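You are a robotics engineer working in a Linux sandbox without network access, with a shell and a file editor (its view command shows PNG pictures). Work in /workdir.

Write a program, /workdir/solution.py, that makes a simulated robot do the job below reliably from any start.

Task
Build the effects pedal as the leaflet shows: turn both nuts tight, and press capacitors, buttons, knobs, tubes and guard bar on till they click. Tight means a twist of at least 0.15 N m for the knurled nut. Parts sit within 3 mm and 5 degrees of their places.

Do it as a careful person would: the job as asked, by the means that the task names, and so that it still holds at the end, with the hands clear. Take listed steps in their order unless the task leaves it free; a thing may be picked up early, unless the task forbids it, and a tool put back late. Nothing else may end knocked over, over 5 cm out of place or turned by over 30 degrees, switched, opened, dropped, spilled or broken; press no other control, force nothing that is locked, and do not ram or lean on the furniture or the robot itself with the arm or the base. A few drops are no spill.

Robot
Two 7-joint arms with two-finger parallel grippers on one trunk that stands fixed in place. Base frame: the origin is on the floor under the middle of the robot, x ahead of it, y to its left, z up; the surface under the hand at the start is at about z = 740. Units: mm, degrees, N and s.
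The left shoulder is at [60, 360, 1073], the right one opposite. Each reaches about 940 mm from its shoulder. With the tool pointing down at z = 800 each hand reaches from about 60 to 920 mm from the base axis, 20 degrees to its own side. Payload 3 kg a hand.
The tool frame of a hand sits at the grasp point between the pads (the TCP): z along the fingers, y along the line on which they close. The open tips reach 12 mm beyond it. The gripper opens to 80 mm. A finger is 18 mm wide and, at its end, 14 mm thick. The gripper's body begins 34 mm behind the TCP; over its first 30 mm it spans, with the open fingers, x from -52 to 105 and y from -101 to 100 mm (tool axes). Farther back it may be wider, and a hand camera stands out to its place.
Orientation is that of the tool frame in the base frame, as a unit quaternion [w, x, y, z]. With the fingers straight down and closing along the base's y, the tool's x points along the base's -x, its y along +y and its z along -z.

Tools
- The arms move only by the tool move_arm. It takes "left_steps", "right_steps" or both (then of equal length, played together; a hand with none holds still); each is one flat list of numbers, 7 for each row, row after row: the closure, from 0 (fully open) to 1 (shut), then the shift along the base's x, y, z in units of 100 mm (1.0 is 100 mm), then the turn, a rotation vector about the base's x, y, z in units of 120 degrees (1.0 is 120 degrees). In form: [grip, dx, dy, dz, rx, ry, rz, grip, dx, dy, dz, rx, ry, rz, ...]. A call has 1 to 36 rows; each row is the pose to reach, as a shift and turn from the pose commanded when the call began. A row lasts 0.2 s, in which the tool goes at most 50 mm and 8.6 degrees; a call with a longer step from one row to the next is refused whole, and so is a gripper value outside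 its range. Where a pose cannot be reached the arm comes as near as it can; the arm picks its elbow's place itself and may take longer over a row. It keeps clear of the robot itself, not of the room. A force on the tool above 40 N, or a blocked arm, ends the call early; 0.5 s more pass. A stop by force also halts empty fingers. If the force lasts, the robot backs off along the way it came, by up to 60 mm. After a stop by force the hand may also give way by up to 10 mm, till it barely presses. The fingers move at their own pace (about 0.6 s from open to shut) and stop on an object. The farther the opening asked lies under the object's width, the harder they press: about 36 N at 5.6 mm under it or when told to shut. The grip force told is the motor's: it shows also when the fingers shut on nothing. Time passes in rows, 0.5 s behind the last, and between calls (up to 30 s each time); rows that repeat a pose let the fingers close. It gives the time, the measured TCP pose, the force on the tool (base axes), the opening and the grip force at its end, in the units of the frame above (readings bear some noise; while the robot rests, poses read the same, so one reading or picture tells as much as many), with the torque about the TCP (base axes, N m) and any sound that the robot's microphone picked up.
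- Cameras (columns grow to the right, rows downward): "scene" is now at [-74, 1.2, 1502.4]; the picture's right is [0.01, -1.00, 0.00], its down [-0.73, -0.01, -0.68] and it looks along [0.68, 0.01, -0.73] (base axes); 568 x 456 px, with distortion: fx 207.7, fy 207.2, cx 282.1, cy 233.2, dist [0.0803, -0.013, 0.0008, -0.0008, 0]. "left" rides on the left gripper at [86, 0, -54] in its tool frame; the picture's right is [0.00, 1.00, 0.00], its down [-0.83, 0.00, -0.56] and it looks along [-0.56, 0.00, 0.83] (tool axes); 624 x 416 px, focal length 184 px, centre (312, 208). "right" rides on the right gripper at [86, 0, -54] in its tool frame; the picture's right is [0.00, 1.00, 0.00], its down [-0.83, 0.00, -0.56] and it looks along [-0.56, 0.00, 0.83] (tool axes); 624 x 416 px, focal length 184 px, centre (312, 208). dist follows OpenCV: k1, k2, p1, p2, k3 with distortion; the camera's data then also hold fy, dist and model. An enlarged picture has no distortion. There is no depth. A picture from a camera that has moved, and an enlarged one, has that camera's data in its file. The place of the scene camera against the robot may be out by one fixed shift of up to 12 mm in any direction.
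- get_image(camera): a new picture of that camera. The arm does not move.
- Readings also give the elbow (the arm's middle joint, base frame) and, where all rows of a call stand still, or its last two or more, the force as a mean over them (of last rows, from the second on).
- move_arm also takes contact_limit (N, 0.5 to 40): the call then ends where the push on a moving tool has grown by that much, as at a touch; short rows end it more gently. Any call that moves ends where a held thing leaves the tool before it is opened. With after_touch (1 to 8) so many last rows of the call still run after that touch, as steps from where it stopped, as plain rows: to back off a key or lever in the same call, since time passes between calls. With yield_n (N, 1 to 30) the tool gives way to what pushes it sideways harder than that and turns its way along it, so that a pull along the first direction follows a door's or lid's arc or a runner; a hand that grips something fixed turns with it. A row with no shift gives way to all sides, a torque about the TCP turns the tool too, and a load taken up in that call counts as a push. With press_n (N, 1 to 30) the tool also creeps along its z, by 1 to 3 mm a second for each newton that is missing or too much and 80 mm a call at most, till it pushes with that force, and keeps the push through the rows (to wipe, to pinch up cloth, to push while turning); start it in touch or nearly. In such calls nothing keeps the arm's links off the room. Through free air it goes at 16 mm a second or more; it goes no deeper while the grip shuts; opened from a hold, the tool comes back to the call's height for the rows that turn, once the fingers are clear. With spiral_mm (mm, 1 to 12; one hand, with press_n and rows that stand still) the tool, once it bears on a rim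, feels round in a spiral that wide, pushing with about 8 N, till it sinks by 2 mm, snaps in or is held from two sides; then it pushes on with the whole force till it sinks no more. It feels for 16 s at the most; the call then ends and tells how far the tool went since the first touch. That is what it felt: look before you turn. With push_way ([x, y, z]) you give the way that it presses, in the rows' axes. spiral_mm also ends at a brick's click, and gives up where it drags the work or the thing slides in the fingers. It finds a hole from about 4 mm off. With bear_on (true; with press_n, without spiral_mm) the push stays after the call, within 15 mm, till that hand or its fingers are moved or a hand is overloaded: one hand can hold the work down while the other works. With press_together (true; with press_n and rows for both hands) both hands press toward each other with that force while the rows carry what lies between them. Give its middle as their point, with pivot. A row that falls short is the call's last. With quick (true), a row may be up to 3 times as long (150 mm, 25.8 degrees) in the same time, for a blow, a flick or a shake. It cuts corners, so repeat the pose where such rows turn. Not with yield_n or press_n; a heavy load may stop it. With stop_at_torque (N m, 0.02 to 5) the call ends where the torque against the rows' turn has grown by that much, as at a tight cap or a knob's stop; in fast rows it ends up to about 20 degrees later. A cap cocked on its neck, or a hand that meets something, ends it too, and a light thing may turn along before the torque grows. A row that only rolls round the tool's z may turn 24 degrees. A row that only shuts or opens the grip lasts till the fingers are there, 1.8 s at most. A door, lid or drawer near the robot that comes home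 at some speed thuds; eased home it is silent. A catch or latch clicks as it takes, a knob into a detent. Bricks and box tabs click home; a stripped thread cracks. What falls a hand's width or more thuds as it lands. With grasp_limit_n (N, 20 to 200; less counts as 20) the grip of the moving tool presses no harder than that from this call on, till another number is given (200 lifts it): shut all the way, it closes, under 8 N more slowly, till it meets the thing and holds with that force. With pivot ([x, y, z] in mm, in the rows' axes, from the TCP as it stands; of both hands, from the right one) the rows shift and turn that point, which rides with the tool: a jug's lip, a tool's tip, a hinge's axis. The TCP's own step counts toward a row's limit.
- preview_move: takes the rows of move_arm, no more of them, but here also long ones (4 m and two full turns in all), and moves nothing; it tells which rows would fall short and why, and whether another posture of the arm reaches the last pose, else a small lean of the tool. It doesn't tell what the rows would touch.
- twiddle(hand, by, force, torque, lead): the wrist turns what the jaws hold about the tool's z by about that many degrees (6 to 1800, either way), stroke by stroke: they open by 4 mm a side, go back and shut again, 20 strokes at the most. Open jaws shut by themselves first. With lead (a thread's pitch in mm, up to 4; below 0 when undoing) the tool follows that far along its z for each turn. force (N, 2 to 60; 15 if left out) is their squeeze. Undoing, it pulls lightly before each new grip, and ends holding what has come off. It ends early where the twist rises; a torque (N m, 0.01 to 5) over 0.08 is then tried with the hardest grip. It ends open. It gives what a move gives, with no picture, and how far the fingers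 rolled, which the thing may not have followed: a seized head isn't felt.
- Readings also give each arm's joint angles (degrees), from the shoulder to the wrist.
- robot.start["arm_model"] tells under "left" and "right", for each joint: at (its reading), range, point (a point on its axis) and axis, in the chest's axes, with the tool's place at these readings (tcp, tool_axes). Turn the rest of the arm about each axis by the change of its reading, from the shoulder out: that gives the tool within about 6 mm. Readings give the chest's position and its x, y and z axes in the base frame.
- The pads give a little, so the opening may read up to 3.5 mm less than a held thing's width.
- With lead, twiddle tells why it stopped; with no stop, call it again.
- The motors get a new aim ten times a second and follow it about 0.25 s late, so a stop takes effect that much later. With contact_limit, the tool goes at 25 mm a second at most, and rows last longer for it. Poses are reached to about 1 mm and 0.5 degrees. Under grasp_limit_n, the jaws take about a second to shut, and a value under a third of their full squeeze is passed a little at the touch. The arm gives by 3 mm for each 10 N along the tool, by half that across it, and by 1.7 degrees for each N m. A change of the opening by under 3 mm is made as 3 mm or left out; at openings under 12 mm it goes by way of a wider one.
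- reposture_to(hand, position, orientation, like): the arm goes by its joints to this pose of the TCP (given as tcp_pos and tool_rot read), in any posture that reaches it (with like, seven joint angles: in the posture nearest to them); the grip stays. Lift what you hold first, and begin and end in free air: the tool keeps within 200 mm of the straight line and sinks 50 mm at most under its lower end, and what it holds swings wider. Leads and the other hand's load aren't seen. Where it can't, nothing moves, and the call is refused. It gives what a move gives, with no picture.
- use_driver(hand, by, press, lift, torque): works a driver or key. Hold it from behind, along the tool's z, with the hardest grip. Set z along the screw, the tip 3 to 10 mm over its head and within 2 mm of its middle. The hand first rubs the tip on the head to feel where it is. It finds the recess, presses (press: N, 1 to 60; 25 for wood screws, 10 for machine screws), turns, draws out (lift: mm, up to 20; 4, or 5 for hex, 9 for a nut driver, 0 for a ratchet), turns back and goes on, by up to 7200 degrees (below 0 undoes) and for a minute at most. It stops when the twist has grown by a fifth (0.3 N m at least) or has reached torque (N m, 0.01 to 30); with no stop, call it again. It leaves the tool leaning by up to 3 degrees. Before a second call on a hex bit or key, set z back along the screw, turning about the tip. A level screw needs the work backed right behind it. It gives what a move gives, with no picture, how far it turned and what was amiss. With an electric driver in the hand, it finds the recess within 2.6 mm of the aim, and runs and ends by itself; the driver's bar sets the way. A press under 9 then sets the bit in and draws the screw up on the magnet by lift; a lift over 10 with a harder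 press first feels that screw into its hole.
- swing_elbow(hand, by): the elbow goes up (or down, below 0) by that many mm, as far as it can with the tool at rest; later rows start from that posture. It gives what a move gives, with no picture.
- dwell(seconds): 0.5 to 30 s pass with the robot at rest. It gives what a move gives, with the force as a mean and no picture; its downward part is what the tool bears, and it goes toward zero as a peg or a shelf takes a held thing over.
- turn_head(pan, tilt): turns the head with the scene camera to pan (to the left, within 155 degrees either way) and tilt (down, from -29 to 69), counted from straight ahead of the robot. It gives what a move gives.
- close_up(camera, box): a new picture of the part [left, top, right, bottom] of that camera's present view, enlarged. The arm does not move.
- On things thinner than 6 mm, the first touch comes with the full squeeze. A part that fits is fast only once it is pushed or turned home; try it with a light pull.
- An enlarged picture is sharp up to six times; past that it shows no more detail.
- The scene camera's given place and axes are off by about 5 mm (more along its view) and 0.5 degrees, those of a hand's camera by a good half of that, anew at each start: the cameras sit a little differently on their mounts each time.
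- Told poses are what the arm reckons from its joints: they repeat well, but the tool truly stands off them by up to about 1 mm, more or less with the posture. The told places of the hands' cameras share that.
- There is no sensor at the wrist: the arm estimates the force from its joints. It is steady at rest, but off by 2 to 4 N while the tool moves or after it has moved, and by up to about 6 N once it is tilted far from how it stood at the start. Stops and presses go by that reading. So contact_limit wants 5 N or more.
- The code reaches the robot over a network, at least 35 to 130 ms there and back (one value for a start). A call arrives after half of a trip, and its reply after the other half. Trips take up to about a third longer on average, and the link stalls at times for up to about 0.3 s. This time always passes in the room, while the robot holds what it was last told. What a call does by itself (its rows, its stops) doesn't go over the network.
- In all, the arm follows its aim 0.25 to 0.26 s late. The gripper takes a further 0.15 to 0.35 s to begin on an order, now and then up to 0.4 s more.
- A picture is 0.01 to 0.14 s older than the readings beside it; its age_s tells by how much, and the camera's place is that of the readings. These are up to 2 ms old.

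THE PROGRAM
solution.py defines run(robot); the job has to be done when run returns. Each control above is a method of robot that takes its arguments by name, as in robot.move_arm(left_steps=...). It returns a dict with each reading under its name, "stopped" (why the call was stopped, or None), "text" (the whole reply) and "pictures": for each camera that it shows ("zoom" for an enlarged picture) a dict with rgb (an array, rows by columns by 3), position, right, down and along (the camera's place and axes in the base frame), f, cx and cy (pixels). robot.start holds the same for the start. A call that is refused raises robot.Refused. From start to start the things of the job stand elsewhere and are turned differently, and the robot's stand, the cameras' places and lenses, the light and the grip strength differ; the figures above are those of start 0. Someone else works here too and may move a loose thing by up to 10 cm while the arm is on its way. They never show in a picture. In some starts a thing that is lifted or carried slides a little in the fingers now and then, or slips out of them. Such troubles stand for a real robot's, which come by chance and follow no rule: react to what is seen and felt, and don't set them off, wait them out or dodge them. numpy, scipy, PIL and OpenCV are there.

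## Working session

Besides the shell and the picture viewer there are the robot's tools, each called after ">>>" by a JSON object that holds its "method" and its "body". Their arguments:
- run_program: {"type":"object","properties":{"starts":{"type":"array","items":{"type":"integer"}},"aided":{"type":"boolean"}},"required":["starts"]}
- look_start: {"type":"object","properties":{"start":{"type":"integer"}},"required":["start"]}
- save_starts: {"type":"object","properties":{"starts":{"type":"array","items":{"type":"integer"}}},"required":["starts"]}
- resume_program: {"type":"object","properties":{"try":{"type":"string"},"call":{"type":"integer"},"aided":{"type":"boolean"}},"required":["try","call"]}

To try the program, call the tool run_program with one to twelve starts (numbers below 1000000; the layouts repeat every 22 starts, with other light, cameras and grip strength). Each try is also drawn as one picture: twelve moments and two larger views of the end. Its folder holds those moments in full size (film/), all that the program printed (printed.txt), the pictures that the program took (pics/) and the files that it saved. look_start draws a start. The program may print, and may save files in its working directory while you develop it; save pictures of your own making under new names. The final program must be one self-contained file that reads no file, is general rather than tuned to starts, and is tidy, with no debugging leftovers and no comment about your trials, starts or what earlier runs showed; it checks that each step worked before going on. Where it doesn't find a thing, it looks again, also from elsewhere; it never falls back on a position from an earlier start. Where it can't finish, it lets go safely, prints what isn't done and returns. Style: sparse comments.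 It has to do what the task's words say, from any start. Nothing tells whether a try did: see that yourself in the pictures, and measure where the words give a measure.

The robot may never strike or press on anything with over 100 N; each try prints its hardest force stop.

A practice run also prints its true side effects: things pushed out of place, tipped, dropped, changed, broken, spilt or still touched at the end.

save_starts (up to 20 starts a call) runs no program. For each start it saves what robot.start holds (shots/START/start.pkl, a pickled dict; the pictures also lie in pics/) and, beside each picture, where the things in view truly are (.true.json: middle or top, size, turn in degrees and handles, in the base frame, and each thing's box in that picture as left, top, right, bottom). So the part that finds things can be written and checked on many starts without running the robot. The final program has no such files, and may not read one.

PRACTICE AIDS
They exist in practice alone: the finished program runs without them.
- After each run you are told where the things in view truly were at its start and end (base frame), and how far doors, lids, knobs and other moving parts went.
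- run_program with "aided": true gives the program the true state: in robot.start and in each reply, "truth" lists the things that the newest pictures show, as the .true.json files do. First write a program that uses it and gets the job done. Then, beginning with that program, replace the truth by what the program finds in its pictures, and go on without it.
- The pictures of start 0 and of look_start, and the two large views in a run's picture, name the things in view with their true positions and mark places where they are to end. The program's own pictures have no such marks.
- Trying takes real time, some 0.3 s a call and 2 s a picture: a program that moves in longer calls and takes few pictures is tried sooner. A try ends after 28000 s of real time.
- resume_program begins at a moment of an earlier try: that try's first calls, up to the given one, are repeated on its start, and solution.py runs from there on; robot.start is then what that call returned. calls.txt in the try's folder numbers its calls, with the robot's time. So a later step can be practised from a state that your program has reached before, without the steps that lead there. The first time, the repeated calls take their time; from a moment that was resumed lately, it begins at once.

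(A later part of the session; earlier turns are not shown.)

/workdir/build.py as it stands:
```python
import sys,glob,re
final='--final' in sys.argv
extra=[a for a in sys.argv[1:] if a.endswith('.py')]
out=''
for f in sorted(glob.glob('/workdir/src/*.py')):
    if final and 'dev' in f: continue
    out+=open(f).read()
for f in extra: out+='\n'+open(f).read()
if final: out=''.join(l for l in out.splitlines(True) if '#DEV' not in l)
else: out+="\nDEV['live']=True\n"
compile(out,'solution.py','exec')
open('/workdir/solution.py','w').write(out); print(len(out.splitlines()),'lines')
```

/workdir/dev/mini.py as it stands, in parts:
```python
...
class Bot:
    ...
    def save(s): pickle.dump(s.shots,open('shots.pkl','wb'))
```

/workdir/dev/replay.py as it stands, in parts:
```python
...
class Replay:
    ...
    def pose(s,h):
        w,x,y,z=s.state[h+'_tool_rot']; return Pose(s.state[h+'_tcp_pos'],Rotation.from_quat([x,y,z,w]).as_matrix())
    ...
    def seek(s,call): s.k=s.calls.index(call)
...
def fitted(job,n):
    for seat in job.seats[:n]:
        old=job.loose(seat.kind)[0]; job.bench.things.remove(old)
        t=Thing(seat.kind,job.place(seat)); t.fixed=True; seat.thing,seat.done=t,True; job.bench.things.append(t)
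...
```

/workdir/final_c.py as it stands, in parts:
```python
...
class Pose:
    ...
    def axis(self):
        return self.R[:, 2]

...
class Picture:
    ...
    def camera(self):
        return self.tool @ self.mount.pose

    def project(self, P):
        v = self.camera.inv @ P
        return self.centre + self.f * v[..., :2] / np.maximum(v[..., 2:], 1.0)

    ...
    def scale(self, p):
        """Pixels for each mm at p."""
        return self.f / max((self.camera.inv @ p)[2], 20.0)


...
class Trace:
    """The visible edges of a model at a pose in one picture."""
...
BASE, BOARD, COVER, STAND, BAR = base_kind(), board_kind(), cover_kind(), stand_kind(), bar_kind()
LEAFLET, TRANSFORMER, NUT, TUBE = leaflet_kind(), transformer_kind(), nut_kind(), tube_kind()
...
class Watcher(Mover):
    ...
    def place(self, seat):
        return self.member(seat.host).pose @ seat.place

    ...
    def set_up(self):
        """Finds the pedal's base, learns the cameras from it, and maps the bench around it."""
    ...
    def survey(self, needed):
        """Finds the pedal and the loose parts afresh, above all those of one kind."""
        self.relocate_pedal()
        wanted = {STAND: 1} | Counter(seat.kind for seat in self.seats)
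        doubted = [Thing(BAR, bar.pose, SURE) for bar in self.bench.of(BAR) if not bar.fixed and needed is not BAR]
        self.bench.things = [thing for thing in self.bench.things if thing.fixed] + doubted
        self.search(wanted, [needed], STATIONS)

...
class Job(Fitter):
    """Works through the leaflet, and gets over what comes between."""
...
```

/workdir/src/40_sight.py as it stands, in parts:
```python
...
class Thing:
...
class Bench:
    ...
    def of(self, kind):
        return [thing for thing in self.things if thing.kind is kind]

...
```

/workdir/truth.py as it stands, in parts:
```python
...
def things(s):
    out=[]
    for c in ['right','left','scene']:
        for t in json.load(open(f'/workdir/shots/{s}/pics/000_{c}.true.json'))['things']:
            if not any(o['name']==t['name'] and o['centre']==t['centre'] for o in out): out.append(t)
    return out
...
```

```bash
cd /workdir && cat src/35_parts.py; cat dev/r1.py dev/replay.py
```

```text
# ---------------------------------------------------------------- the parts
# Pedal frame: x from the switches toward the tubes, z up from the underside of the base.

SIDES = (-1, 1)
SWITCHES = [(-36, 52 * s) for s in SIDES]


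def wooden(tint):
    return like(tint, 0.32, -0.45, 0.2)


def metallic(tint):
    return np.maximum(like(tint, 0.12, -0.09, 0.1), ramp(abs(tint[..., 2]), 0.2, 0.4) * like(tint, 0.1, -0.08, 0.22))


class Kind(Model):
    """A sort of part. The cue rates tints for it and is high at its spots, over a patch of the given radius.
    Rests are the attitudes in which it can lie, each with the height of its origin. Other things can lie on its deck."""

    def __init__(self, name, solids, edges, cue, spots, patch, size, rests, glass=False, deck=None):
        super().__init__(solids, edges, glass)
        self.name, self.cue, self.spots, self.patch = name, cue, vec(*spots), patch
        self.size, self.rests, self.big, self.deck = size, rests, size > 50, deck
        self.points, self.round = np.concatenate([solid.points for solid in solids]), False

    def distance(self, P):
        return np.min([solid.distance(P) for solid in self.solids], 0)


def yawed(height, step, span=360, R=np.eye(3)):
    return [(turn(Z, yaw) @ R, height) for yaw in np.arange(0, span, step)]


def round_kind(name, r, half, edges, cue, spots, patch, solids=None):
    rests = [(np.eye(3), half)] + yawed(r, 12, 360 if solids else 180, turn(Y, 90))
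    kind = Kind(name, solids or [Post(r, (-half, half))], edges, cue, spots, patch, np.hypot(r, half), rests, bool(solids))
    kind.round, kind.radius, kind.half = True, r, half
    return kind


def plain_kind(name, r, half, bevel, tone, cue):
    post = Post(r - 0.1, (bevel - half, half - bevel))
    spots = [0.8 * r * heading(a) + s * half * Z for a in range(0, 360, 60) for s in (-0.7, 0, 0.5)]
    kind = round_kind(name, r, half, lambda eye: [post_outline(post, eye, tone)], cue, spots, r - 1.5)
    kind.opaque = []
    return kind


def base_kind():
    slabs = [Box((-62, 62), (-80, 80), (0, 5)), Box((-59, 59), (-77, 77), (0, 12))]
    bodies = [Box((x - 9.8, x + 9.8), (y - 9.7, y + 9.7), (12, 45)) for x, y in SWITCHES]
    stems = [Post(r, z, at) for at in SWITCHES for r, z in ((6, (45, 59)), (4, (59, 68)))]
    bracket = [Box((-52.5, -15.5), (20.7 * s, 23.5 * s), (12, 18.5)) for s in SIDES]
    bracket += [Box((-34 + 15.7 * t, -34 + 18.5 * t), (10.1 * s, 23.5 * s), (12, 18.5)) for s in SIDES for t in SIDES]
    standoffs = [Post(4, (12, 17), (x, 62.5 * s)) for x in (4, 48) for s in SIDES]
    pins = [Post(2, (17, 26), (4, 62.5 * s)) for s in SIDES]

    def edges(eye):
        return ([frame((-62, 62), (-80, 80), 4.8, LIGHT, 4)] + [box_outline(b, eye, BLUE) for b in bodies]
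                + [box_outline(b, eye, DARK) for b in bracket] + [limbs(p, eye, ANY) for p in stems]
                + [post_outline(p, eye, YELLOW, 12) for p in standoffs])

    return Kind("base", slabs + bodies + stems + bracket + standoffs + pins, edges,
                lambda t: np.maximum(like(t, 0.12, -0.09, 0.12), ramp(t[..., 2], 0.2, 0.4)),
                grid((-8, 8), (-30, 0, 30), [12]), 65, 120, yawed(0, 5), deck=slabs[1])


def board_kind():
    plate = Box((-28, 28), (-68, 68), (0, 2))
    sockets = [Post(11, (2, 22), (14, 24 * s)) for s in SIDES]
    pots, bushes, shafts = ([Post(r, z, (-19, y)) for y in (-44, 0, 44)]
                            for r, z in ((8, (2, 14)), (4.4, (14, 31)), (3, (31, 42.5))))
    rings = [Post(9.6, (2, 7), (14, 53 * s)) for s in SIDES]

    def edges(eye):
        return ([box_outline(plate, eye, GREEN)] + [post_outline(p, eye, ANY) for p in sockets + pots]
                + [post_outline(p, eye, ANY, 12) for p in shafts] + [limbs(p, eye, YELLOW) for p in bushes]
                + [rim(7.1, 22, DARK, p.at) for p in sockets] + [post_outline(p, eye, -GREEN) for p in rings]
                + [rim(2.7, 2, -GREEN, (-22, 62.5 * s), 12) for s in SIDES])

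    return Kind("circuit board", [plate] + sockets + pots + bushes + shafts + rings, edges,
                lambda t: ramp(-t[..., 1], 0.1, 0.22) * ramp(-t[..., 0], -0.08, 0.04),
                grid([-3], (-60, -22, 0, 22, 60), [2]), 55, 80, yawed(4, 6), deck=plate)


def cover_kind():
    shell = Box((-62, 62), (-80, 80), (0, 41.5))
    bushes = [Post(7, (41.5, 46.5), (40, 58 * s)) for s in SIDES]
    holes = [rim(6.8, 41.5, -RED, at) for at in SWITCHES] + [rim(5.4, 41.5, -RED, (7, y), 16) for y in (-44, 0, 44)]
    holes += [rim(12.4, 41.5, -RED, (40, 24 * s), 36) for s in SIDES]
    holes += [rim(r, 46.5, tone, p.at, n) for p in bushes for r, tone, n in ((7, -RED, 20), (3.5, DARK, 12))]
    return Kind("cover", [shell] + bushes, lambda eye: [box_outline(shell, eye, RED, 4)] + holes,
                lambda t: ramp(t[..., 0], 0.55, 0.8), grid((-20, 20), (-70, -20, 20, 70), [41.5]), 70, 110, yawed(0, 5),
                deck=shell)


def stand_kind():
    posts = [Post(10.75, (0, 10.5), (0, 58 * s)) for s in SIDES]
    spots = [vec(*p.at, 10.5) + 8 * heading(a) for p in posts for a in range(0, 360, 60)]
    return Kind("stand", posts, lambda eye: [post_outline(p, eye, YELLOW) for p in posts], wooden, spots, 9, 70,
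                yawed(0, 4, 180))


def bar_kind():
    half = vec((0, 46, 19), (0, 54.5, 15.5), (0, 58, 7), (0, 58, -29))
    corners = np.vstack([half[::-1] * vec(1, -1, 1), half])
    rods = [Placed(Post(2.8, (0, norm(b - a))), Pose(a, swing(Z, b - a))) for a, b in zip(corners, corners[1:])]
    collars, tips = ([Post(r, z, (0, 58 * s)) for s in SIDES] for r, z in ((5, (-32, -29)), (2.5, (-39, -32))))
    solids = [Placed(Post(4, (-52, 52)), Pose(19 * Z, turn(X, 90)))] + [Post(4, (-40, 19), post.at) for post in collars]

    def edges(eye):
        return ([moved(limbs(rod.solid, rod.pose.inv @ eye, LIGHT), rod.pose) for rod in rods]
                + [post_outline(post, eye, LIGHT, 16) for post in collars + tips])

    spots = np.vstack([grid([0], range(-40, 41, 10), [19]), grid([0], (-58, 58), range(-30, 11, 10))])
    kind = Kind("guard bar", solids, edges, metallic, spots, 22, 74, yawed(4.5, 6, 360, turn(Y, 90)))
    kind.opaque, kind.chrome = rods + collars + tips, True
    return kind


def leaflet_kind():
    up = turn(Y, 28) @ Z
    edges = [line(-211 * Y, 211 * Y, -up, -YELLOW, 8)]
    edges += [line(211 * s * Y, 211 * s * Y + 250 * up, s * Y, LIGHT, 8) for s in SIDES]
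    board = Placed(Box((-2, 60), (-213, 213), (-3, 320)), Pose(R=turn(Y, 28)))
    return Kind("leaflet", [board], lambda eye: edges, None, [], 0, 400, yawed(0, 4, 49, turn(Z, -24)), True)


def transformer_kind():
    core, tape = Box((-14.75, 14.75), (-19.8, 19.8), (-11.7, 11.6)), Box((-15.1, 15.1), (-20, 20), (-12.1, 12.1))
    corners = vec((-15.1, -12.1), (15.1, -12.1), (15.1, 12.1), (-15.1, 12.1))
    band = [line((a[0], 8.76 * s, a[1]), (b[0], 8.76 * s, b[1]), s * Y, YELLOW, 2)
            for a, b in zip(corners, np.roll(corners, 1, 0)) for s in SIDES]

    def edges(eye):
        dark, yellow = box_outline(core, eye, DARK, 2), box_outline(tape, eye, YELLOW, 2)
        return [dark[abs(dark[:, 0, 1]) > 9.5], yellow[abs(yellow[:, 0, 1]) < 8]] + band

    kind = Kind("transformer", [Box((-15, 15), (-20, 20), (-12, 12))], edges, lambda t: ramp(-t[..., 1], 0.6, 0.9),
                grid((-8, 0, 8), (-4, 4), (-6, 6)), 9, 28,
                yawed(12, 9, 180) + yawed(15, 9, 180, turn(Y, 90)) + yawed(20, 9, 180, turn(X, 90)))
    kind.opaque = [core]
    return kind


def nut_kind():
    def edges(eye):
        face = 5 if eye[2] > 0 else -5
        side = post_outline(Post(11.6, (-5, 5)), eye, ANY, 16)
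        return [rim(11.6, face, ANY, n=32), rim(6.86, face, ANY), side[side[:, 0, 2] != face]]

    def cue(t):
        return np.maximum(like(t, 0.12, -0.09, 0.1), ramp(t[..., 2], 0.2, 0.4) * like(t, 0.12, -0.09, 0.2))

    kind = round_kind("nut", 12, 5, edges, cue, [9.3 * heading(a) + 5 * Z for a in range(0, 360, 45)], 11)
    kind.opaque = []
    return kind


def tube_kind():
    def edges(eye):
        discs = [arc(8.85, 12.8 * end + 0.6 * s, eye, s * Z, LIGHT) for end in SIDES for s in SIDES]
        return discs + [limbs(Post(10.6, (-15, 17)), eye, ANY, 2.5), limbs(Post(6.9, (-9, 10)), eye, DARK, 2.5),
                        limbs(Post(6.4, (-23, -19.6)), eye, DARK, 1), arc(6.4, -22.4, eye, -Z, DARK),
                        arc(10.3, 17.8, eye, -Z, ANY), arc(8, 25.4, eye, Z, ANY)]

    solids = [Post(6.5, (-27, -17)), Post(10.3, (-17, 19)), Post(7, (19, 31))]
    return round_kind("tube", 10.3, 27, edges, lambda t: ramp(-t[..., 2], 0, 0.25) * like(t, 0.12, -0.1, 0.25),
                      grid([0], [0], (-7, -2, 3, 8)), 9, solids)


def pad_model(width):
    edges = []
    for s in SIDES:
        def y(v):
            return s * (width / 2 + v)

        edges += [line((PAD, y(9.32), -5), (PAD, y(9.32), 6), s * Y, DARK, 0.7),
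                  line((-7, y(8.55), -6.4), (6, y(8.55), -6.4), s * Y, DARK, 0.8),
                  line((7.1, y(1), 9.85), (7.1, y(8), 9.85), Z, DARK, 0.7),
                  line((-PAD, y(1), -6.45), (-PAD, y(7), -6.45), -X, DARK, 0.7)]
    return Model([], lambda eye: edges)


BASE, BOARD, COVER, STAND, BAR = base_kind(), board_kind(), cover_kind(), stand_kind(), bar_kind()
LEAFLET, TRANSFORMER, NUT, TUBE = leaflet_kind(), transformer_kind(), nut_kind(), tube_kind()
CAPACITOR = plain_kind("capacitor", 7, 10, 0.1, BLUE, lambda t: ramp(t[..., 1] - t[..., 0], 0.2, 0.45))
BUTTON = plain_kind("button", 11.5, 7.5, 0.25, DARK, lambda t: ramp(-t[..., 2], 0.2, 0.45) * like(t, 0.12, -0.1, 0.3))
CREAM_KNOB = plain_kind("cream knob", 9.5, 8.5, 0.5, ANY, lambda t: like(t, 0.17, -0.26, 0.13) * ramp(t[..., 2], -0.4, 0))
YELLOW_KNOB = plain_kind("yellow knob", 9.5, 8.5, 0.5, YELLOW, lambda t: ramp(-t[..., 1], 0.6, 0.9))
TEAL_KNOB = plain_kind("teal knob", 9.5, 8.5, 0.5, TEAL, lambda t: ramp(-t[..., 0], 0.1, 0.3) * like(t, t[..., 0], -0.1, 0.3))
from replay import *
r=Replay('035_start131',21); job=Job(r); job.set_up(); show(job)
fitted(job,5); s=job.seats[6]; t=Thing(NUT,job.place(s)); t.fixed=True; s.thing,s.done=t,True; job.bench.things.append(t)
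r.seek(364); job.survey(NUT); show(job); print('next',r.calls[r.k])
nut=job.loose(NUT)[0]; arm,tool=job.vantage(nut.points,130+0.9*NUT.size,None,[nut]); print(arm.name,tool.p,tool@EYE,finger_room(job.bench,tool))
from lib import *
import lib, json
from PIL import Image
class Replay:
    class Refused(Exception): pass
    def __init__(s,run,layout):
        s.start=pickle.load(open(f'/workdir/shots/{layout}/start.pkl','rb'))
        s.fs=sorted(glob.glob(f'/workdir/runs/{run}/pics/*_zoom.png')); s.calls=[int(l.split()[0]) for l in open(f'/workdir/runs/{run}/calls.txt') if 'close_up' in l]; s.k=0
        s.state=dict(s.start); s.mount={}
        for h in ('left','right'): s.mount[h]=s.pose(h).inv@s.cam(s.start['pictures'][h])
    def cam(s,j): return Pose(j['position'],Rotation.from_matrix(np.array([j[k] for k in('right','down','along')]).T).as_matrix())
    def pose(s,h):
        w,x,y,z=s.state[h+'_tool_rot']; return Pose(s.state[h+'_tcp_pos'],Rotation.from_quat([x,y,z,w]).as_matrix())
    def put(s,h,p):
        x,y,z,w=Rotation.from_matrix(p.R).as_quat(); s.state[h+'_tcp_pos']=list(p.p); s.state[h+'_tool_rot']=[w,x,y,z]
    def move_arm(s,left_steps=None,right_steps=None,**o):
        h='left' if left_steps else 'right'; r=np.array((left_steps or right_steps)[-7:]); p=s.pose(h)
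        s.put(h,Pose(p.p+100*r[1:4],spin(120*r[4:])@p.R)); s.state[h+'_width']=80*(1-r[0])
        return dict(s.state,stopped=None,text='')
    def close_up(s,camera,box):
        f=s.fs[s.k]; s.k+=1; j=json.load(open(f[:-3]+'json')); j['rgb']=np.array(Image.open(f).convert('RGB'))
        t=s.cam(j)@s.mount[camera].inv
        if norm(t.p-s.pose(camera).p)>8: print('  (diverged at call',s.calls[s.k-1],t.p,s.pose(camera).p,')')
        s.put(camera,t); return dict(s.state,stopped=None,text='',pictures={'zoom':j})
    def seek(s,call): s.k=s.calls.index(call)
lib.note_call=lambda *a:0
def _np(p,a): p.id=a.robot.calls[a.robot.k-1]
lib.note_picture=_np
def fitted(job,n):
    for seat in job.seats[:n]:
        old=job.loose(seat.kind)[0]; job.bench.things.remove(old)
        t=Thing(seat.kind,job.place(seat)); t.fixed=True; seat.thing,seat.done=t,True; job.bench.things.append(t)
def show(job):
    for t in job.bench.things: print('   ',t.kind.name,round(t.score,2),t.pose.p.round(),t.pose.axis.round(1),'fixed'*t.fixed)
```

```bash
cd /workdir && python build.py >/dev/null; cd dev && time python r1.py 2>&1 | tail -60; grep -n "close_up" ../runs/035_start131/calls.txt | awk '$1+0>0' | sed -n 1,400p | awk -F: '{print $2}' | awk '$1>=360 && $1<=420' | cut -c1-140
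```

```text
find [(np.float64(0.95), array([658., -62., 749.])), (np.float64(0.14), array([ 592., -270.,  749.])), (np.float64(0.21), array([ 643., -172.,  749.])), (np.float64(0.23), array([586.,  42., 749.])), (np.float64(0.95), array([650., -60., 749.])), (np.float64(0.3), array([ 651., -164.,  749.])), (np.float64(0.12), array([716.,  63., 749.])), (np.float64(0.13), array([515., 215., 749.]))]
pads left 0.97 [-0.1 -0.2  1.9  0.1 -0.  -0. ]
level left 0.88 [655.6 -60.  748.1] [0.1 0.1 0. ]
pads right 0.99 [-3.3 -4.8  1.6  0.  -0.  -0. ]
level right 0.91 [653.2 -59.2 750. ] [0.  0.4 0. ]
stock guard 1.00 [ 738. -288.  792.] circu 0.82 [543. 204. 755.] trans 0.95 [775.  59. 760.] cover 0.96 [690. 185. 749.] tube 1.13 [ 628. -226.  759.] tube 1.05 [ 577. -292.  759.] butto 1.00 [ 628. -189.  756.] butto 1.00 [589.  68. 757.] yello 0.97 [ 551. -152.  757.] capac 0.81 [ 764. -343.  756.] teal  0.78 [ 709. -163.  758.] capac 0.78 [ 747. -197.  759.] nut 0.98 [ 475. -197.  754.] nut 0.95 [ 465. -328.  754.] cream 0.75 [ 666. -230.  757.]
    base 0.95 [654. -60. 749.] [ 0. -0.  1.] fixed
    leaflet 0.94 [855. -58. 740.] [-0. -0.  1.] fixed
    stand 0.87 [ 738. -288.  749.] [ 0. -0.  1.] fixed
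    guard bar 1.0 [ 738. -288.  792.] [ 0. -0.  1.] 
    circuit board 0.82 [543. 204. 755.] [-0.  -0.1  1. ] 
    transformer 0.95 [775.  59. 760.] [-0.  0.  1.] 
    cover 0.96 [690. 185. 749.] [0. 0. 1.] 
    tube 1.13 [ 628. -226.  759.] [ 0.8 -0.6 -0. ] 
    tube 1.05 [ 577. -292.  759.] [ 0.9 -0.5 -0. ] 
    button 1.0 [ 628. -189.  756.] [ 0. -0.  1.] 
    button 1.0 [589.  68. 757.] [-0. -0.  1.] 
    yellow knob 0.97 [ 551. -152.  757.] [-0.1 -0.2  1. ] 
    capacitor 0.81 [ 764. -343.  756.] [ 0.2  1.  -0. ] 
    teal knob 0.78 [ 709. -163.  758.] [-0.1 -0.   1. ] 
    capacitor 0.78 [ 747. -197.  759.] [0. 0. 1.] 
    nut 0.98 [ 475. -197.  754.] [ 0. -0.  1.] 
    nut 0.95 [ 465. -328.  754.] [-0. -0.  1.] 
    cream knob 0.75 [ 666. -230.  757.] [-0. -0.  1.] 
    obstacle 1.0 [ 524. -335.  749.] [0. 0. 1.] fixed
    obstacle 1.0 [551. 134. 749.] [0. 0. 1.] fixed
    obstacle 1.0 [ 587. -335.  749.] [0. 0. 1.] fixed
pedal [364] 0.75 1.0 [-1.8  3.7  0.4 -0.   0.  -2.4] z 0.36
stock guard 0.58 [ 738. -288.  792.]
stock guard 1.00 [ 738. -288.  792.] tube 1.14 [ 628. -226.  759.] tube 1.05 [ 578. -291.  759.] butto 1.00 [ 628. -189.  756.] butto 1.00 [589.  68. 757.] yello 0.97 [ 551. -152.  757.] teal  0.79 [ 709. -163.  758.] cream 0.80 [ 666. -230.  757.] nut 0.56 [ 454. -326.  752.]
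stock guard 1.00 [ 738. -288.  792.] tube 1.14 [ 628. -226.  759.] tube 1.05 [ 578. -291.  759.] butto 1.00 [ 628. -189.  756.] butto 1.00 [589.  68. 757.] yello 0.97 [ 551. -152.  757.] teal  0.79 [ 709. -163.  758.] cream 0.80 [ 666. -230.  757.] nut 0.83 [ 755. -321.  761.]
    base 0.95 [653. -56. 749.] [0. 0. 1.] fixed
    leaflet 0.94 [855. -58. 740.] [-0. -0.  1.] fixed
    stand 0.87 [ 738. -288.  749.] [ 0. -0.  1.] fixed
    obstacle 1.0 [ 524. -335.  749.] [0. 0. 1.] fixed
    obstacle 1.0 [551. 134. 749.] [0. 0. 1.] fixed
    obstacle 1.0 [ 587. -335.  749.] [0. 0. 1.] fixed
    circuit board 1.0 [679. -57. 768.] [0. 0. 1.] fixed
    transformer 1.0 [619. -55. 773.] [0. 0. 1.] fixed
    capacitor 1.0 [ 690. -111.  780.] [0. 0. 1.] fixed
    capacitor 1.0 [695.  -5. 780.] [0. 0. 1.] fixed
    cover 1.0 [653. -56. 756.] [0. 0. 1.] fixed
    nut 1.0 [619.  -2. 802.] [0. 0. 1.] fixed
    guard bar 1.0 [ 738. -288.  792.] [ 0. -0.  1.] 
    tube 1.14 [ 628. -226.  759.] [ 0.8 -0.6 -0. ] 
    tube 1.05 [ 578. -291.  759.] [ 0.9 -0.5 -0. ] 
    button 1.0 [ 628. -189.  756.] [ 0. -0.  1.] 
    button 1.0 [589.  68. 757.] [-0. -0.  1.] 
    yellow knob 0.97 [ 551. -152.  757.] [-0.1 -0.2  1. ] 
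    teal knob 0.79 [ 709. -163.  758.] [-0.1 -0.   1. ] 
    cream knob 0.8 [ 666. -230.  757.] [-0. -0.  1.] 
    nut 0.83 [ 755. -321.  761.] [0.9 0.4 0. ] 
next 390
right [ 740.03 -326.07  852.07] [ 659.5  -355.38  905.87] 16.0
364 667.2 s close_up
367 674.0 s close_up
368 674.0 s close_up
369 674.1 s close_up
370 674.1 s close_up
373 680.3 s close_up
374 680.4 s close_up
375 680.4 s close_up
376 680.5 s close_up
379 699.4 s close_up
380 699.5 s close_up
381 699.5 s close_up
382 699.5 s close_up
385 705.5 s close_up
386 705.5 s close_up
387 705.6 s close_up
388 705.6 s close_up
390 727.0 s close_up
397 740.2 s close_up
399 742.8 s close_up
401 744.9 s close_up
404 751.9 s close_up
405 752.0 s close_up
406 752.0 s close_up
407 752.0 s close_up
410 758.2 s close_up
411 758.3 s close_up
412 758.3 s close_up
413 758.4 s close_up
416 776.3 s close_up
417 776.3 s close_up
418 776.4 s close_up
419 776.4 s close_up
real	0m21.184s
user	0m21.735s
sys	0m0.247s
```

```bash
cd /workdir && cat src/20_edges.py
```

```text
# ---------------------------------------------------------------- pictures and edge models

# How the colour inside an edge differs from that outside it; ANY takes every contrast.
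ANY, LIGHT, DARK = vec(0, 0, 0), unit(vec(1, 1, 1)), unit(vec(-1, -1, -1))
RED, GREEN, BLUE = unit(vec(2, -1, -1)), unit(vec(-1, 1.6, -0.6)), unit(vec(-1, 0, 1))
YELLOW, TEAL = unit(vec(1, 1, -2)), unit(vec(-2, 1, 1))


def like(tint, red, blue, width):
    return np.exp(-((tint[..., 0] - red) ** 2 + (tint[..., 1] - blue) ** 2) / width ** 2)


class Picture:
    def __init__(self, data, mount, tool, blinds):
        self.rgb = np.asarray(data["rgb"], np.float32)
        self.height, self.width = self.rgb.shape[:2]
        self.f, self.centre = float(data["f"]), vec(data["cx"], data["cy"]) - 0.5
        self.mount, self.tool, self.blinds = mount, tool, blinds
        self.soft = cv2.GaussianBlur(self.rgb, (0, 0), 0.8)

    @property
    def camera(self):
        return self.tool @ self.mount.pose

    def project(self, P):
        v = self.camera.inv @ P
        return self.centre + self.f * v[..., :2] / np.maximum(v[..., 2:], 1.0)

    def shows(self, P, border=3):
        uv, eye = self.project(P), self.camera.p
        ok = (uv > border).all(-1) & (uv < vec(self.width, self.height) - 1 - border).all(-1)
        for pose, solids in self.blinds:
            ok &= ~hidden(pose.inv @ P, pose.inv @ eye, solids, -0.7)
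        return ok

    def sample(self, uv, image=None):
        image = self.soft if image is None else image
        flat = np.asarray(uv, np.float32).reshape(-1, 2)
        grid = np.concatenate([flat, np.zeros((-len(flat) % 256 + 256, 2), np.float32)]).reshape(-1, 256, 2)
        out = cv2.remap(image, grid, None, cv2.INTER_LINEAR, borderMode=cv2.BORDER_REPLICATE)
        return out.reshape(-1, *image.shape[2:])[:len(flat)].reshape(uv.shape[:-1] + image.shape[2:])

    def colour(self, P):
        return self.sample(self.project(P))

    def light(self, P):
        return np.log(self.colour(P).mean(-1) + 4)

    @cached_property
    def tints(self):
        """Red and blue against green, and brightness against the surroundings, as logarithms."""
        logs = np.log(self.soft + 4)
        grey = cv2.resize(self.soft.mean(2), None, fx=0.25, fy=0.25, interpolation=cv2.INTER_AREA)
        around = cv2.resize(cv2.medianBlur(grey.astype(np.uint8), 31), (self.width, self.height))
        return np.dstack([logs[..., 0] - logs[..., 1], logs[..., 2] - logs[..., 1],
                          np.log((self.soft.mean(2) + 4) / (around + np.float32(4)))])

    def tint(self, P):
        return self.sample(self.project(P), self.tints) - self.mount.cast

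    @cached_property
    def greyness(self):
        """An image that is bright where this one is a neutral grey, in the light as in the shade."""
        grey = like(self.tints - self.mount.cast, 0.13, -0.125, 0.12).astype(np.float32)
        return np.dstack([200 + 100 * cv2.medianBlur(grey, 5)] * 3)

    def scale(self, p):
        """Pixels for each mm at p."""
        return self.f / max((self.camera.inv @ p)[2], 20.0)


class Mount:
    """Where a camera sits on its hand, and the tint in which it shows the mat."""

    def __init__(self, pose):
        self.pose, self.cast = pose, np.zeros(3)


def edge(P, along, outward, tone):
    return np.stack(np.broadcast_arrays(P, along, outward, tone), 1)


def moved(edges, pose):
    return np.concatenate([(pose @ edges[:, 0])[:, None], edges[:, 1:3] @ pose.R.T, edges[:, 3:]], 1)


def line(a, b, outward, tone, step=2.5):
    a, b = np.asarray(a, float), np.asarray(b, float)
    n = max(2, int(norm(b - a) / step))
    return edge(a + np.outer((np.arange(n) + 0.5) / n, b - a), unit(b - a), outward, tone)


def rim(r, z, tone, at=(0, 0), n=24):
    t = (np.arange(n) + 0.5) * 2 * np.pi / n
    out = np.stack([np.cos(t), np.sin(t), 0 * t], 1)
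    return edge(vec(*at, z) + r * out, np.cross(Z, out), out, tone)


def arc(r, z, eye, outward, tone):
    """The part of a rim that faces the eye."""
    e = rim(r, z, tone, n=32)
    e = e[e[:, 2] @ unit(eye * vec(1, 1, 0)) > 0.25]
    e[:, 2] = outward
    return e


def frame(x, y, z, tone, step=2.5, skip=1.0):
    sides = [line((v, y[0] + skip, z), (v, y[1] - skip, z), s * X, tone, step) for v, s in zip(x, (-1, 1))]
    sides += [line((x[0] + skip, v, z), (x[1] - skip, v, z), s * Y, tone, step) for v, s in zip(y, (-1, 1))]
    return np.concatenate(sides)


def limbs(post, eye, tone, step=1.5):
    """The two straight edges of a cylinder's silhouette."""
    d = eye[:2] - post.at
    if norm(d) < 1.2 * post.r:
        return np.zeros((0, 4, 3))
    half = np.degrees(np.arccos(post.r / norm(d)))
    sides = [heading(bearing(d) + s * half) for s in (-1, 1)]
    return np.concatenate([line(vec(*post.at, post.z[0]) + post.r * n, vec(*post.at, post.z[1]) + post.r * n,
                                n, tone, step) for n in sides])


def post_outline(post, eye, tone, n=32):
    parts = [limbs(post, eye, tone)]
    for z, sign in zip(post.z, (-1, 1)):
        e = rim(post.r, z, tone, post.at, n)
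        e = e[(((eye - e[:, 0]) * e[:, 2]).sum(1) > 0) != (sign * (eye[2] - z) > 0)]
        e[:, 2] += sign * Z
        parts.append(e)
    return np.concatenate(parts)


def box_outline(box, eye, tone, step=2.5, inner=None):
    parts, ends = [], (box.lo, box.hi)
    for k in range(3):
        i, j = (k + 1) % 3, (k + 2) % 3
        for si in (0, 1):
            for sj in (0, 1):
                a, b, out = box.lo.copy(), box.hi.copy(), np.zeros(3)
                a[i] = b[i] = ends[si][i]
                a[j] = b[j] = ends[sj][j]
                a[k], b[k], out[i], out[j] = a[k] + 1, b[k] - 1, 2 * si - 1, 2 * sj - 1
                facing = int(out[i] * (eye[i] - a[i]) > 0) + int(out[j] * (eye[j] - a[j]) > 0)
                if facing == 1 or (facing == 2 and inner is not None):
                    parts.append(line(a, b, out, tone if facing == 1 else inner, step))
    return np.concatenate(parts)


class Model:
    """A part: solids that take up room, and the edges that it shows to an eye. Those of chrome show in its greyness."""

    def __init__(self, solids, edges, glass=False, chrome=False):
        self.solids, self.edges, self.chrome = solids, edges, chrome
        self.opaque = [] if glass else solids

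    @cached_property
    def untoned(self):
        """The same shape, for backgrounds of any colour."""
        return Model(self.opaque, lambda eye: [e * vec(1, 1, 1, 0)[:, None] for e in self.edges(eye)])


class Trace:
    """The visible edges of a model at a pose in one picture."""

    def __init__(self, picture, model, pose):
        eye = pose.inv @ picture.camera.p
        e = np.concatenate(model.edges(eye))
        e = e[~hidden(e[:, 0], eye, model.opaque, 0.35)]
        self.expected = len(e)
        e = e[picture.shows(pose @ e[:, 0])]
        self.picture, self.P, self.tone = picture, e[:, 0], e[:, 3]
        self.image = picture.greyness if model.chrome else picture.soft
        self.uv = picture.project(pose @ self.P)
        self.along = unit(picture.project(pose @ (self.P + 0.1 * e[:, 1])) - self.uv)
        normal = self.along[:, ::-1] * vec(1, -1)
        outward = picture.project(pose @ (self.P + 0.1 * e[:, 2])) - self.uv
        self.normal = normal * np.where((normal * outward).sum(1) < 0, -1, 1)[:, None]

    def contrast(self, reach):
        """The wanted contrast, and the plain one, at each pixel along each edge's normal."""
        s = np.arange(-reach - 3, reach + 4)
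        uv = self.uv[:, None] + s[:, None] * self.normal[:, None]
        v = sum(self.picture.sample(uv + k * self.along[:, None], self.image) for k in (-1.5, 0, 1.5)) / 3
        step = v[:, 2:-4] - v[:, 4:-2]
        ratio = step / ((v[:, :-6] + v[:, 6:]) / 2 + 14)
        free = ~self.tone.any(1)
        wanted = np.where(free[:, None], np.linalg.norm(ratio, axis=2), (ratio * self.tone[:, None]).sum(2))
        return wanted, np.linalg.norm(step, axis=2)

    def match(self, reach, least=0.04):
        wanted, plain = self.contrast(reach + 2)
        s, rows = np.arange(-reach - 2, reach + 3), np.arange(len(wanted))
        merit = np.sqrt(np.maximum(wanted, 0)) * np.exp(-0.35 * (s / reach) ** 2)
        peak = (wanted[:, 2:-2] >= wanted[:, 1:-3]) & (wanted[:, 2:-2] >= wanted[:, 3:-1])
        k = 2 + np.argmax(merit[:, 2:-2] * peak, 1)
        self.weight = np.clip(wanted[rows, k] / least - 1, 0, 1) * peak[rows, k - 2]
        k = k + np.argmax([plain[rows, k + d] for d in (-1, 0, 1)], 0) - 1
        a, b, c = (plain[rows, k + d] for d in (-1, 0, 1))
        offset = s[k] + np.clip(0.5 * (a - c) / np.minimum(a - 2 * b + c, -1e-6), -0.7, 0.7)
        self.found = self.uv + offset[:, None] * self.normal
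        return self

    def misses(self, pose):
        return ((self.picture.project(pose @ self.P) - self.found) * self.normal).sum(1)


def solve(misses, weight, spread, start, width):
    """Robust least squares; spread is how far each unknown may stray from zero."""
    x = np.array(start, float)
    r = misses(x)
    J = np.stack([(misses(x + 0.01 * d) - r) / 0.01 for d in np.eye(len(x))], 1)
    step, prior = np.zeros(len(x)), 1 / np.asarray(spread, float) ** 2
    for k in range(8):
        w = weight / (1 + ((r + J @ step) / (width * max(1, 3 - k / 2))) ** 2) ** 2 / 4
        step = -np.linalg.solve(J.T @ (J * w[:, None]) + np.diag(prior), J.T @ (w * r) + prior * x)
    return x + step


class Fit:
    """A model's pose, drawn onto the edges in some pictures. Quality is the share of edges found.
    A held model's pose is in the tool's frame, and turns about the pads."""

    def __init__(self, model, pose, pictures, spread, reaches=(3, 1.5, 0.8, 0.5), held=False):
        def nudged(x):
            return Pose().nudged(x) @ pose if held else pose.nudged(x)

        def placed(x, picture):
            return picture.tool @ nudged(x) if held else nudged(x)

        def misses(x):
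            return np.concatenate([t.misses(placed(x, t.picture)) for t in traces])

        x, self.quality, self.seen = np.zeros(6), 0.0, 0.0
        for reach in reaches:
            traces = [Trace(p, model, placed(x, p)) for p in pictures]
            expected = max(t.expected for t in traces)
            traces = [t for t in traces if len(t.P) > 3]
            if not traces:
                break
            pixels = [max(2, round(reach * t.picture.scale(placed(x, t.picture).p))) for t in traces]
            weight = np.concatenate([t.match(n).weight for t, n in zip(traces, pixels)])
            x = solve(misses, weight, spread, x, max(1.0, np.mean(pixels) / 3))
            slack = np.concatenate([[max(1.5, 0.3 * n / reach)] * len(t.P) for t, n in zip(traces, pixels)])
            self.quality = float(np.mean(weight / (1 + (misses(x) / slack) ** 4)))
            self.seen = len(weight) / expected
        self.pose = nudged(x)


def level_shifts(radius, step):
    steps = step * np.arange(-int(radius / step), int(radius / step) + 1)
    shifts = grid(steps, steps, [0])
    return shifts[np.linalg.norm(shifts, axis=1) <= radius + 0.1]


def sweep(model, poses, pictures, shifts, step):
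    """The poses, each under the shift at which its edges show most clearly; the clearest first."""
    found = []
    for pose in poses:
        total, count, least = np.zeros(len(shifts)), 0, 1
        for picture in pictures:
            trace = Trace(picture, model, pose)
            stride = 1 + trace.expected // 120
            keep = slice(None, None, stride)
            P, tone = pose @ trace.P[keep], trace.tone[keep]
            count, least = count + len(P), max(least, 0.6 * trace.expected / stride)
            if len(P):
                uv = picture.project(P + shifts[:, None])
                across = max(1.2, 0.7 * step * picture.scale(pose.p)) * trace.normal[keep]
                inside, outside = picture.sample(uv - across, trace.image), picture.sample(uv + across, trace.image)
                ratio = (inside - outside) / ((inside + outside) / 2 + 14)
                wanted = np.where(tone.any(1), (ratio * tone).sum(2), 0.7 * np.linalg.norm(ratio, axis=2))
                total += np.tanh(np.maximum(wanted, -0.03) / 0.25).sum(1)
        found.append((total.max() / max(count, least), pose.shifted(shifts[total.argmax()])))
    return [pose for _, pose in sorted(found, key=lambda f: -f[0])]
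```

```bash
cd /workdir/dev && cat > r2.py <<'E'
from replay import *
r=Replay('035_start131',21); job=Job(r); job.set_up()
fitted(job,5); s=job.seats[6]; t=Thing(NUT,job.place(s)); t.fixed=True; s.thing,s.done=t,True; job.bench.things.append(t)
old=lib.locate; k=[0]
def loc(kind,point,pictures,bench,radius):
    th=old(kind,point,pictures,bench,radius)
    if kind is NUT and th.score>0.35:
        p=pictures[0]; print('NUT',p.id,point.round(),th.pose.p.round(),round(th.score,2),th.pose.axis.round(1),'eye',p.camera.p.round(),'scale',p.scale(th.pose.p))
        im=p.rgb.astype(np.uint8).copy(); uv=p.project(th.pose.p)
        for q in Trace(p,NUT,th.pose).uv: cv2.circle(im,tuple(int(v) for v in q),0,(255,0,0),-1)
        for b in bench.of(BAR):
            for q in Trace(p,BAR,b.pose).uv: cv2.circle(im,tuple(int(v) for v in q),0,(0,255,0),-1)
        a=np.clip(uv-90,0,None).astype(int); c=im[a[1]:a[1]+180,a[0]:a[0]+180]
        Image.fromarray(c).resize((c.shape[1]*4,c.shape[0]*4),Image.BICUBIC).save(f'/tmp/n{k[0]}.png'); k[0]+=1
    return th
lib.locate=loc
r.seek(364); job.survey(NUT)
ims=[Image.open(f'/tmp/n{i}.png') for i in range(k[0])]
M=Image.new('RGB',(720*min(len(ims),2),720*((len(ims)+1)//2)))
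for i,m in enumerate(ims): M.paste(m,(720*(i%2),720*(i//2)))
M.save('/tmp/m.png')
E
python r2.py 2>&1 | grep NUT
```

```text
NUT 374 [ 453. -330.  750.] [ 454. -326.  752.] 0.56 [-0.9  0.4  0. ] eye [ 508. -229. 1112.] scale 1.6911913664288547
NUT 375 [ 668. -229.  759.] [ 666. -230.  754.] 0.4 [-0.1 -0.   1. ] eye [ 508. -229. 1112.] scale 2.1645065188038273
NUT 379 [ 766. -322.  759.] [ 755. -321.  761.] 0.83 [0.9 0.4 0. ] eye [ 659.  170. 1062.] scale 0.6156333859353875
NUT 379 [ 764. -302.  759.] [ 759. -312.  761.] 0.68 [1.  0.1 0.1] eye [ 659.  170. 1062.] scale 0.6121842696653546
NUT 379 [ 680. -248.  759.] [ 673. -243.  754.] 0.38 [-0. -0.  1.] eye [ 659.  170. 1062.] scale 0.7097005763543481
```

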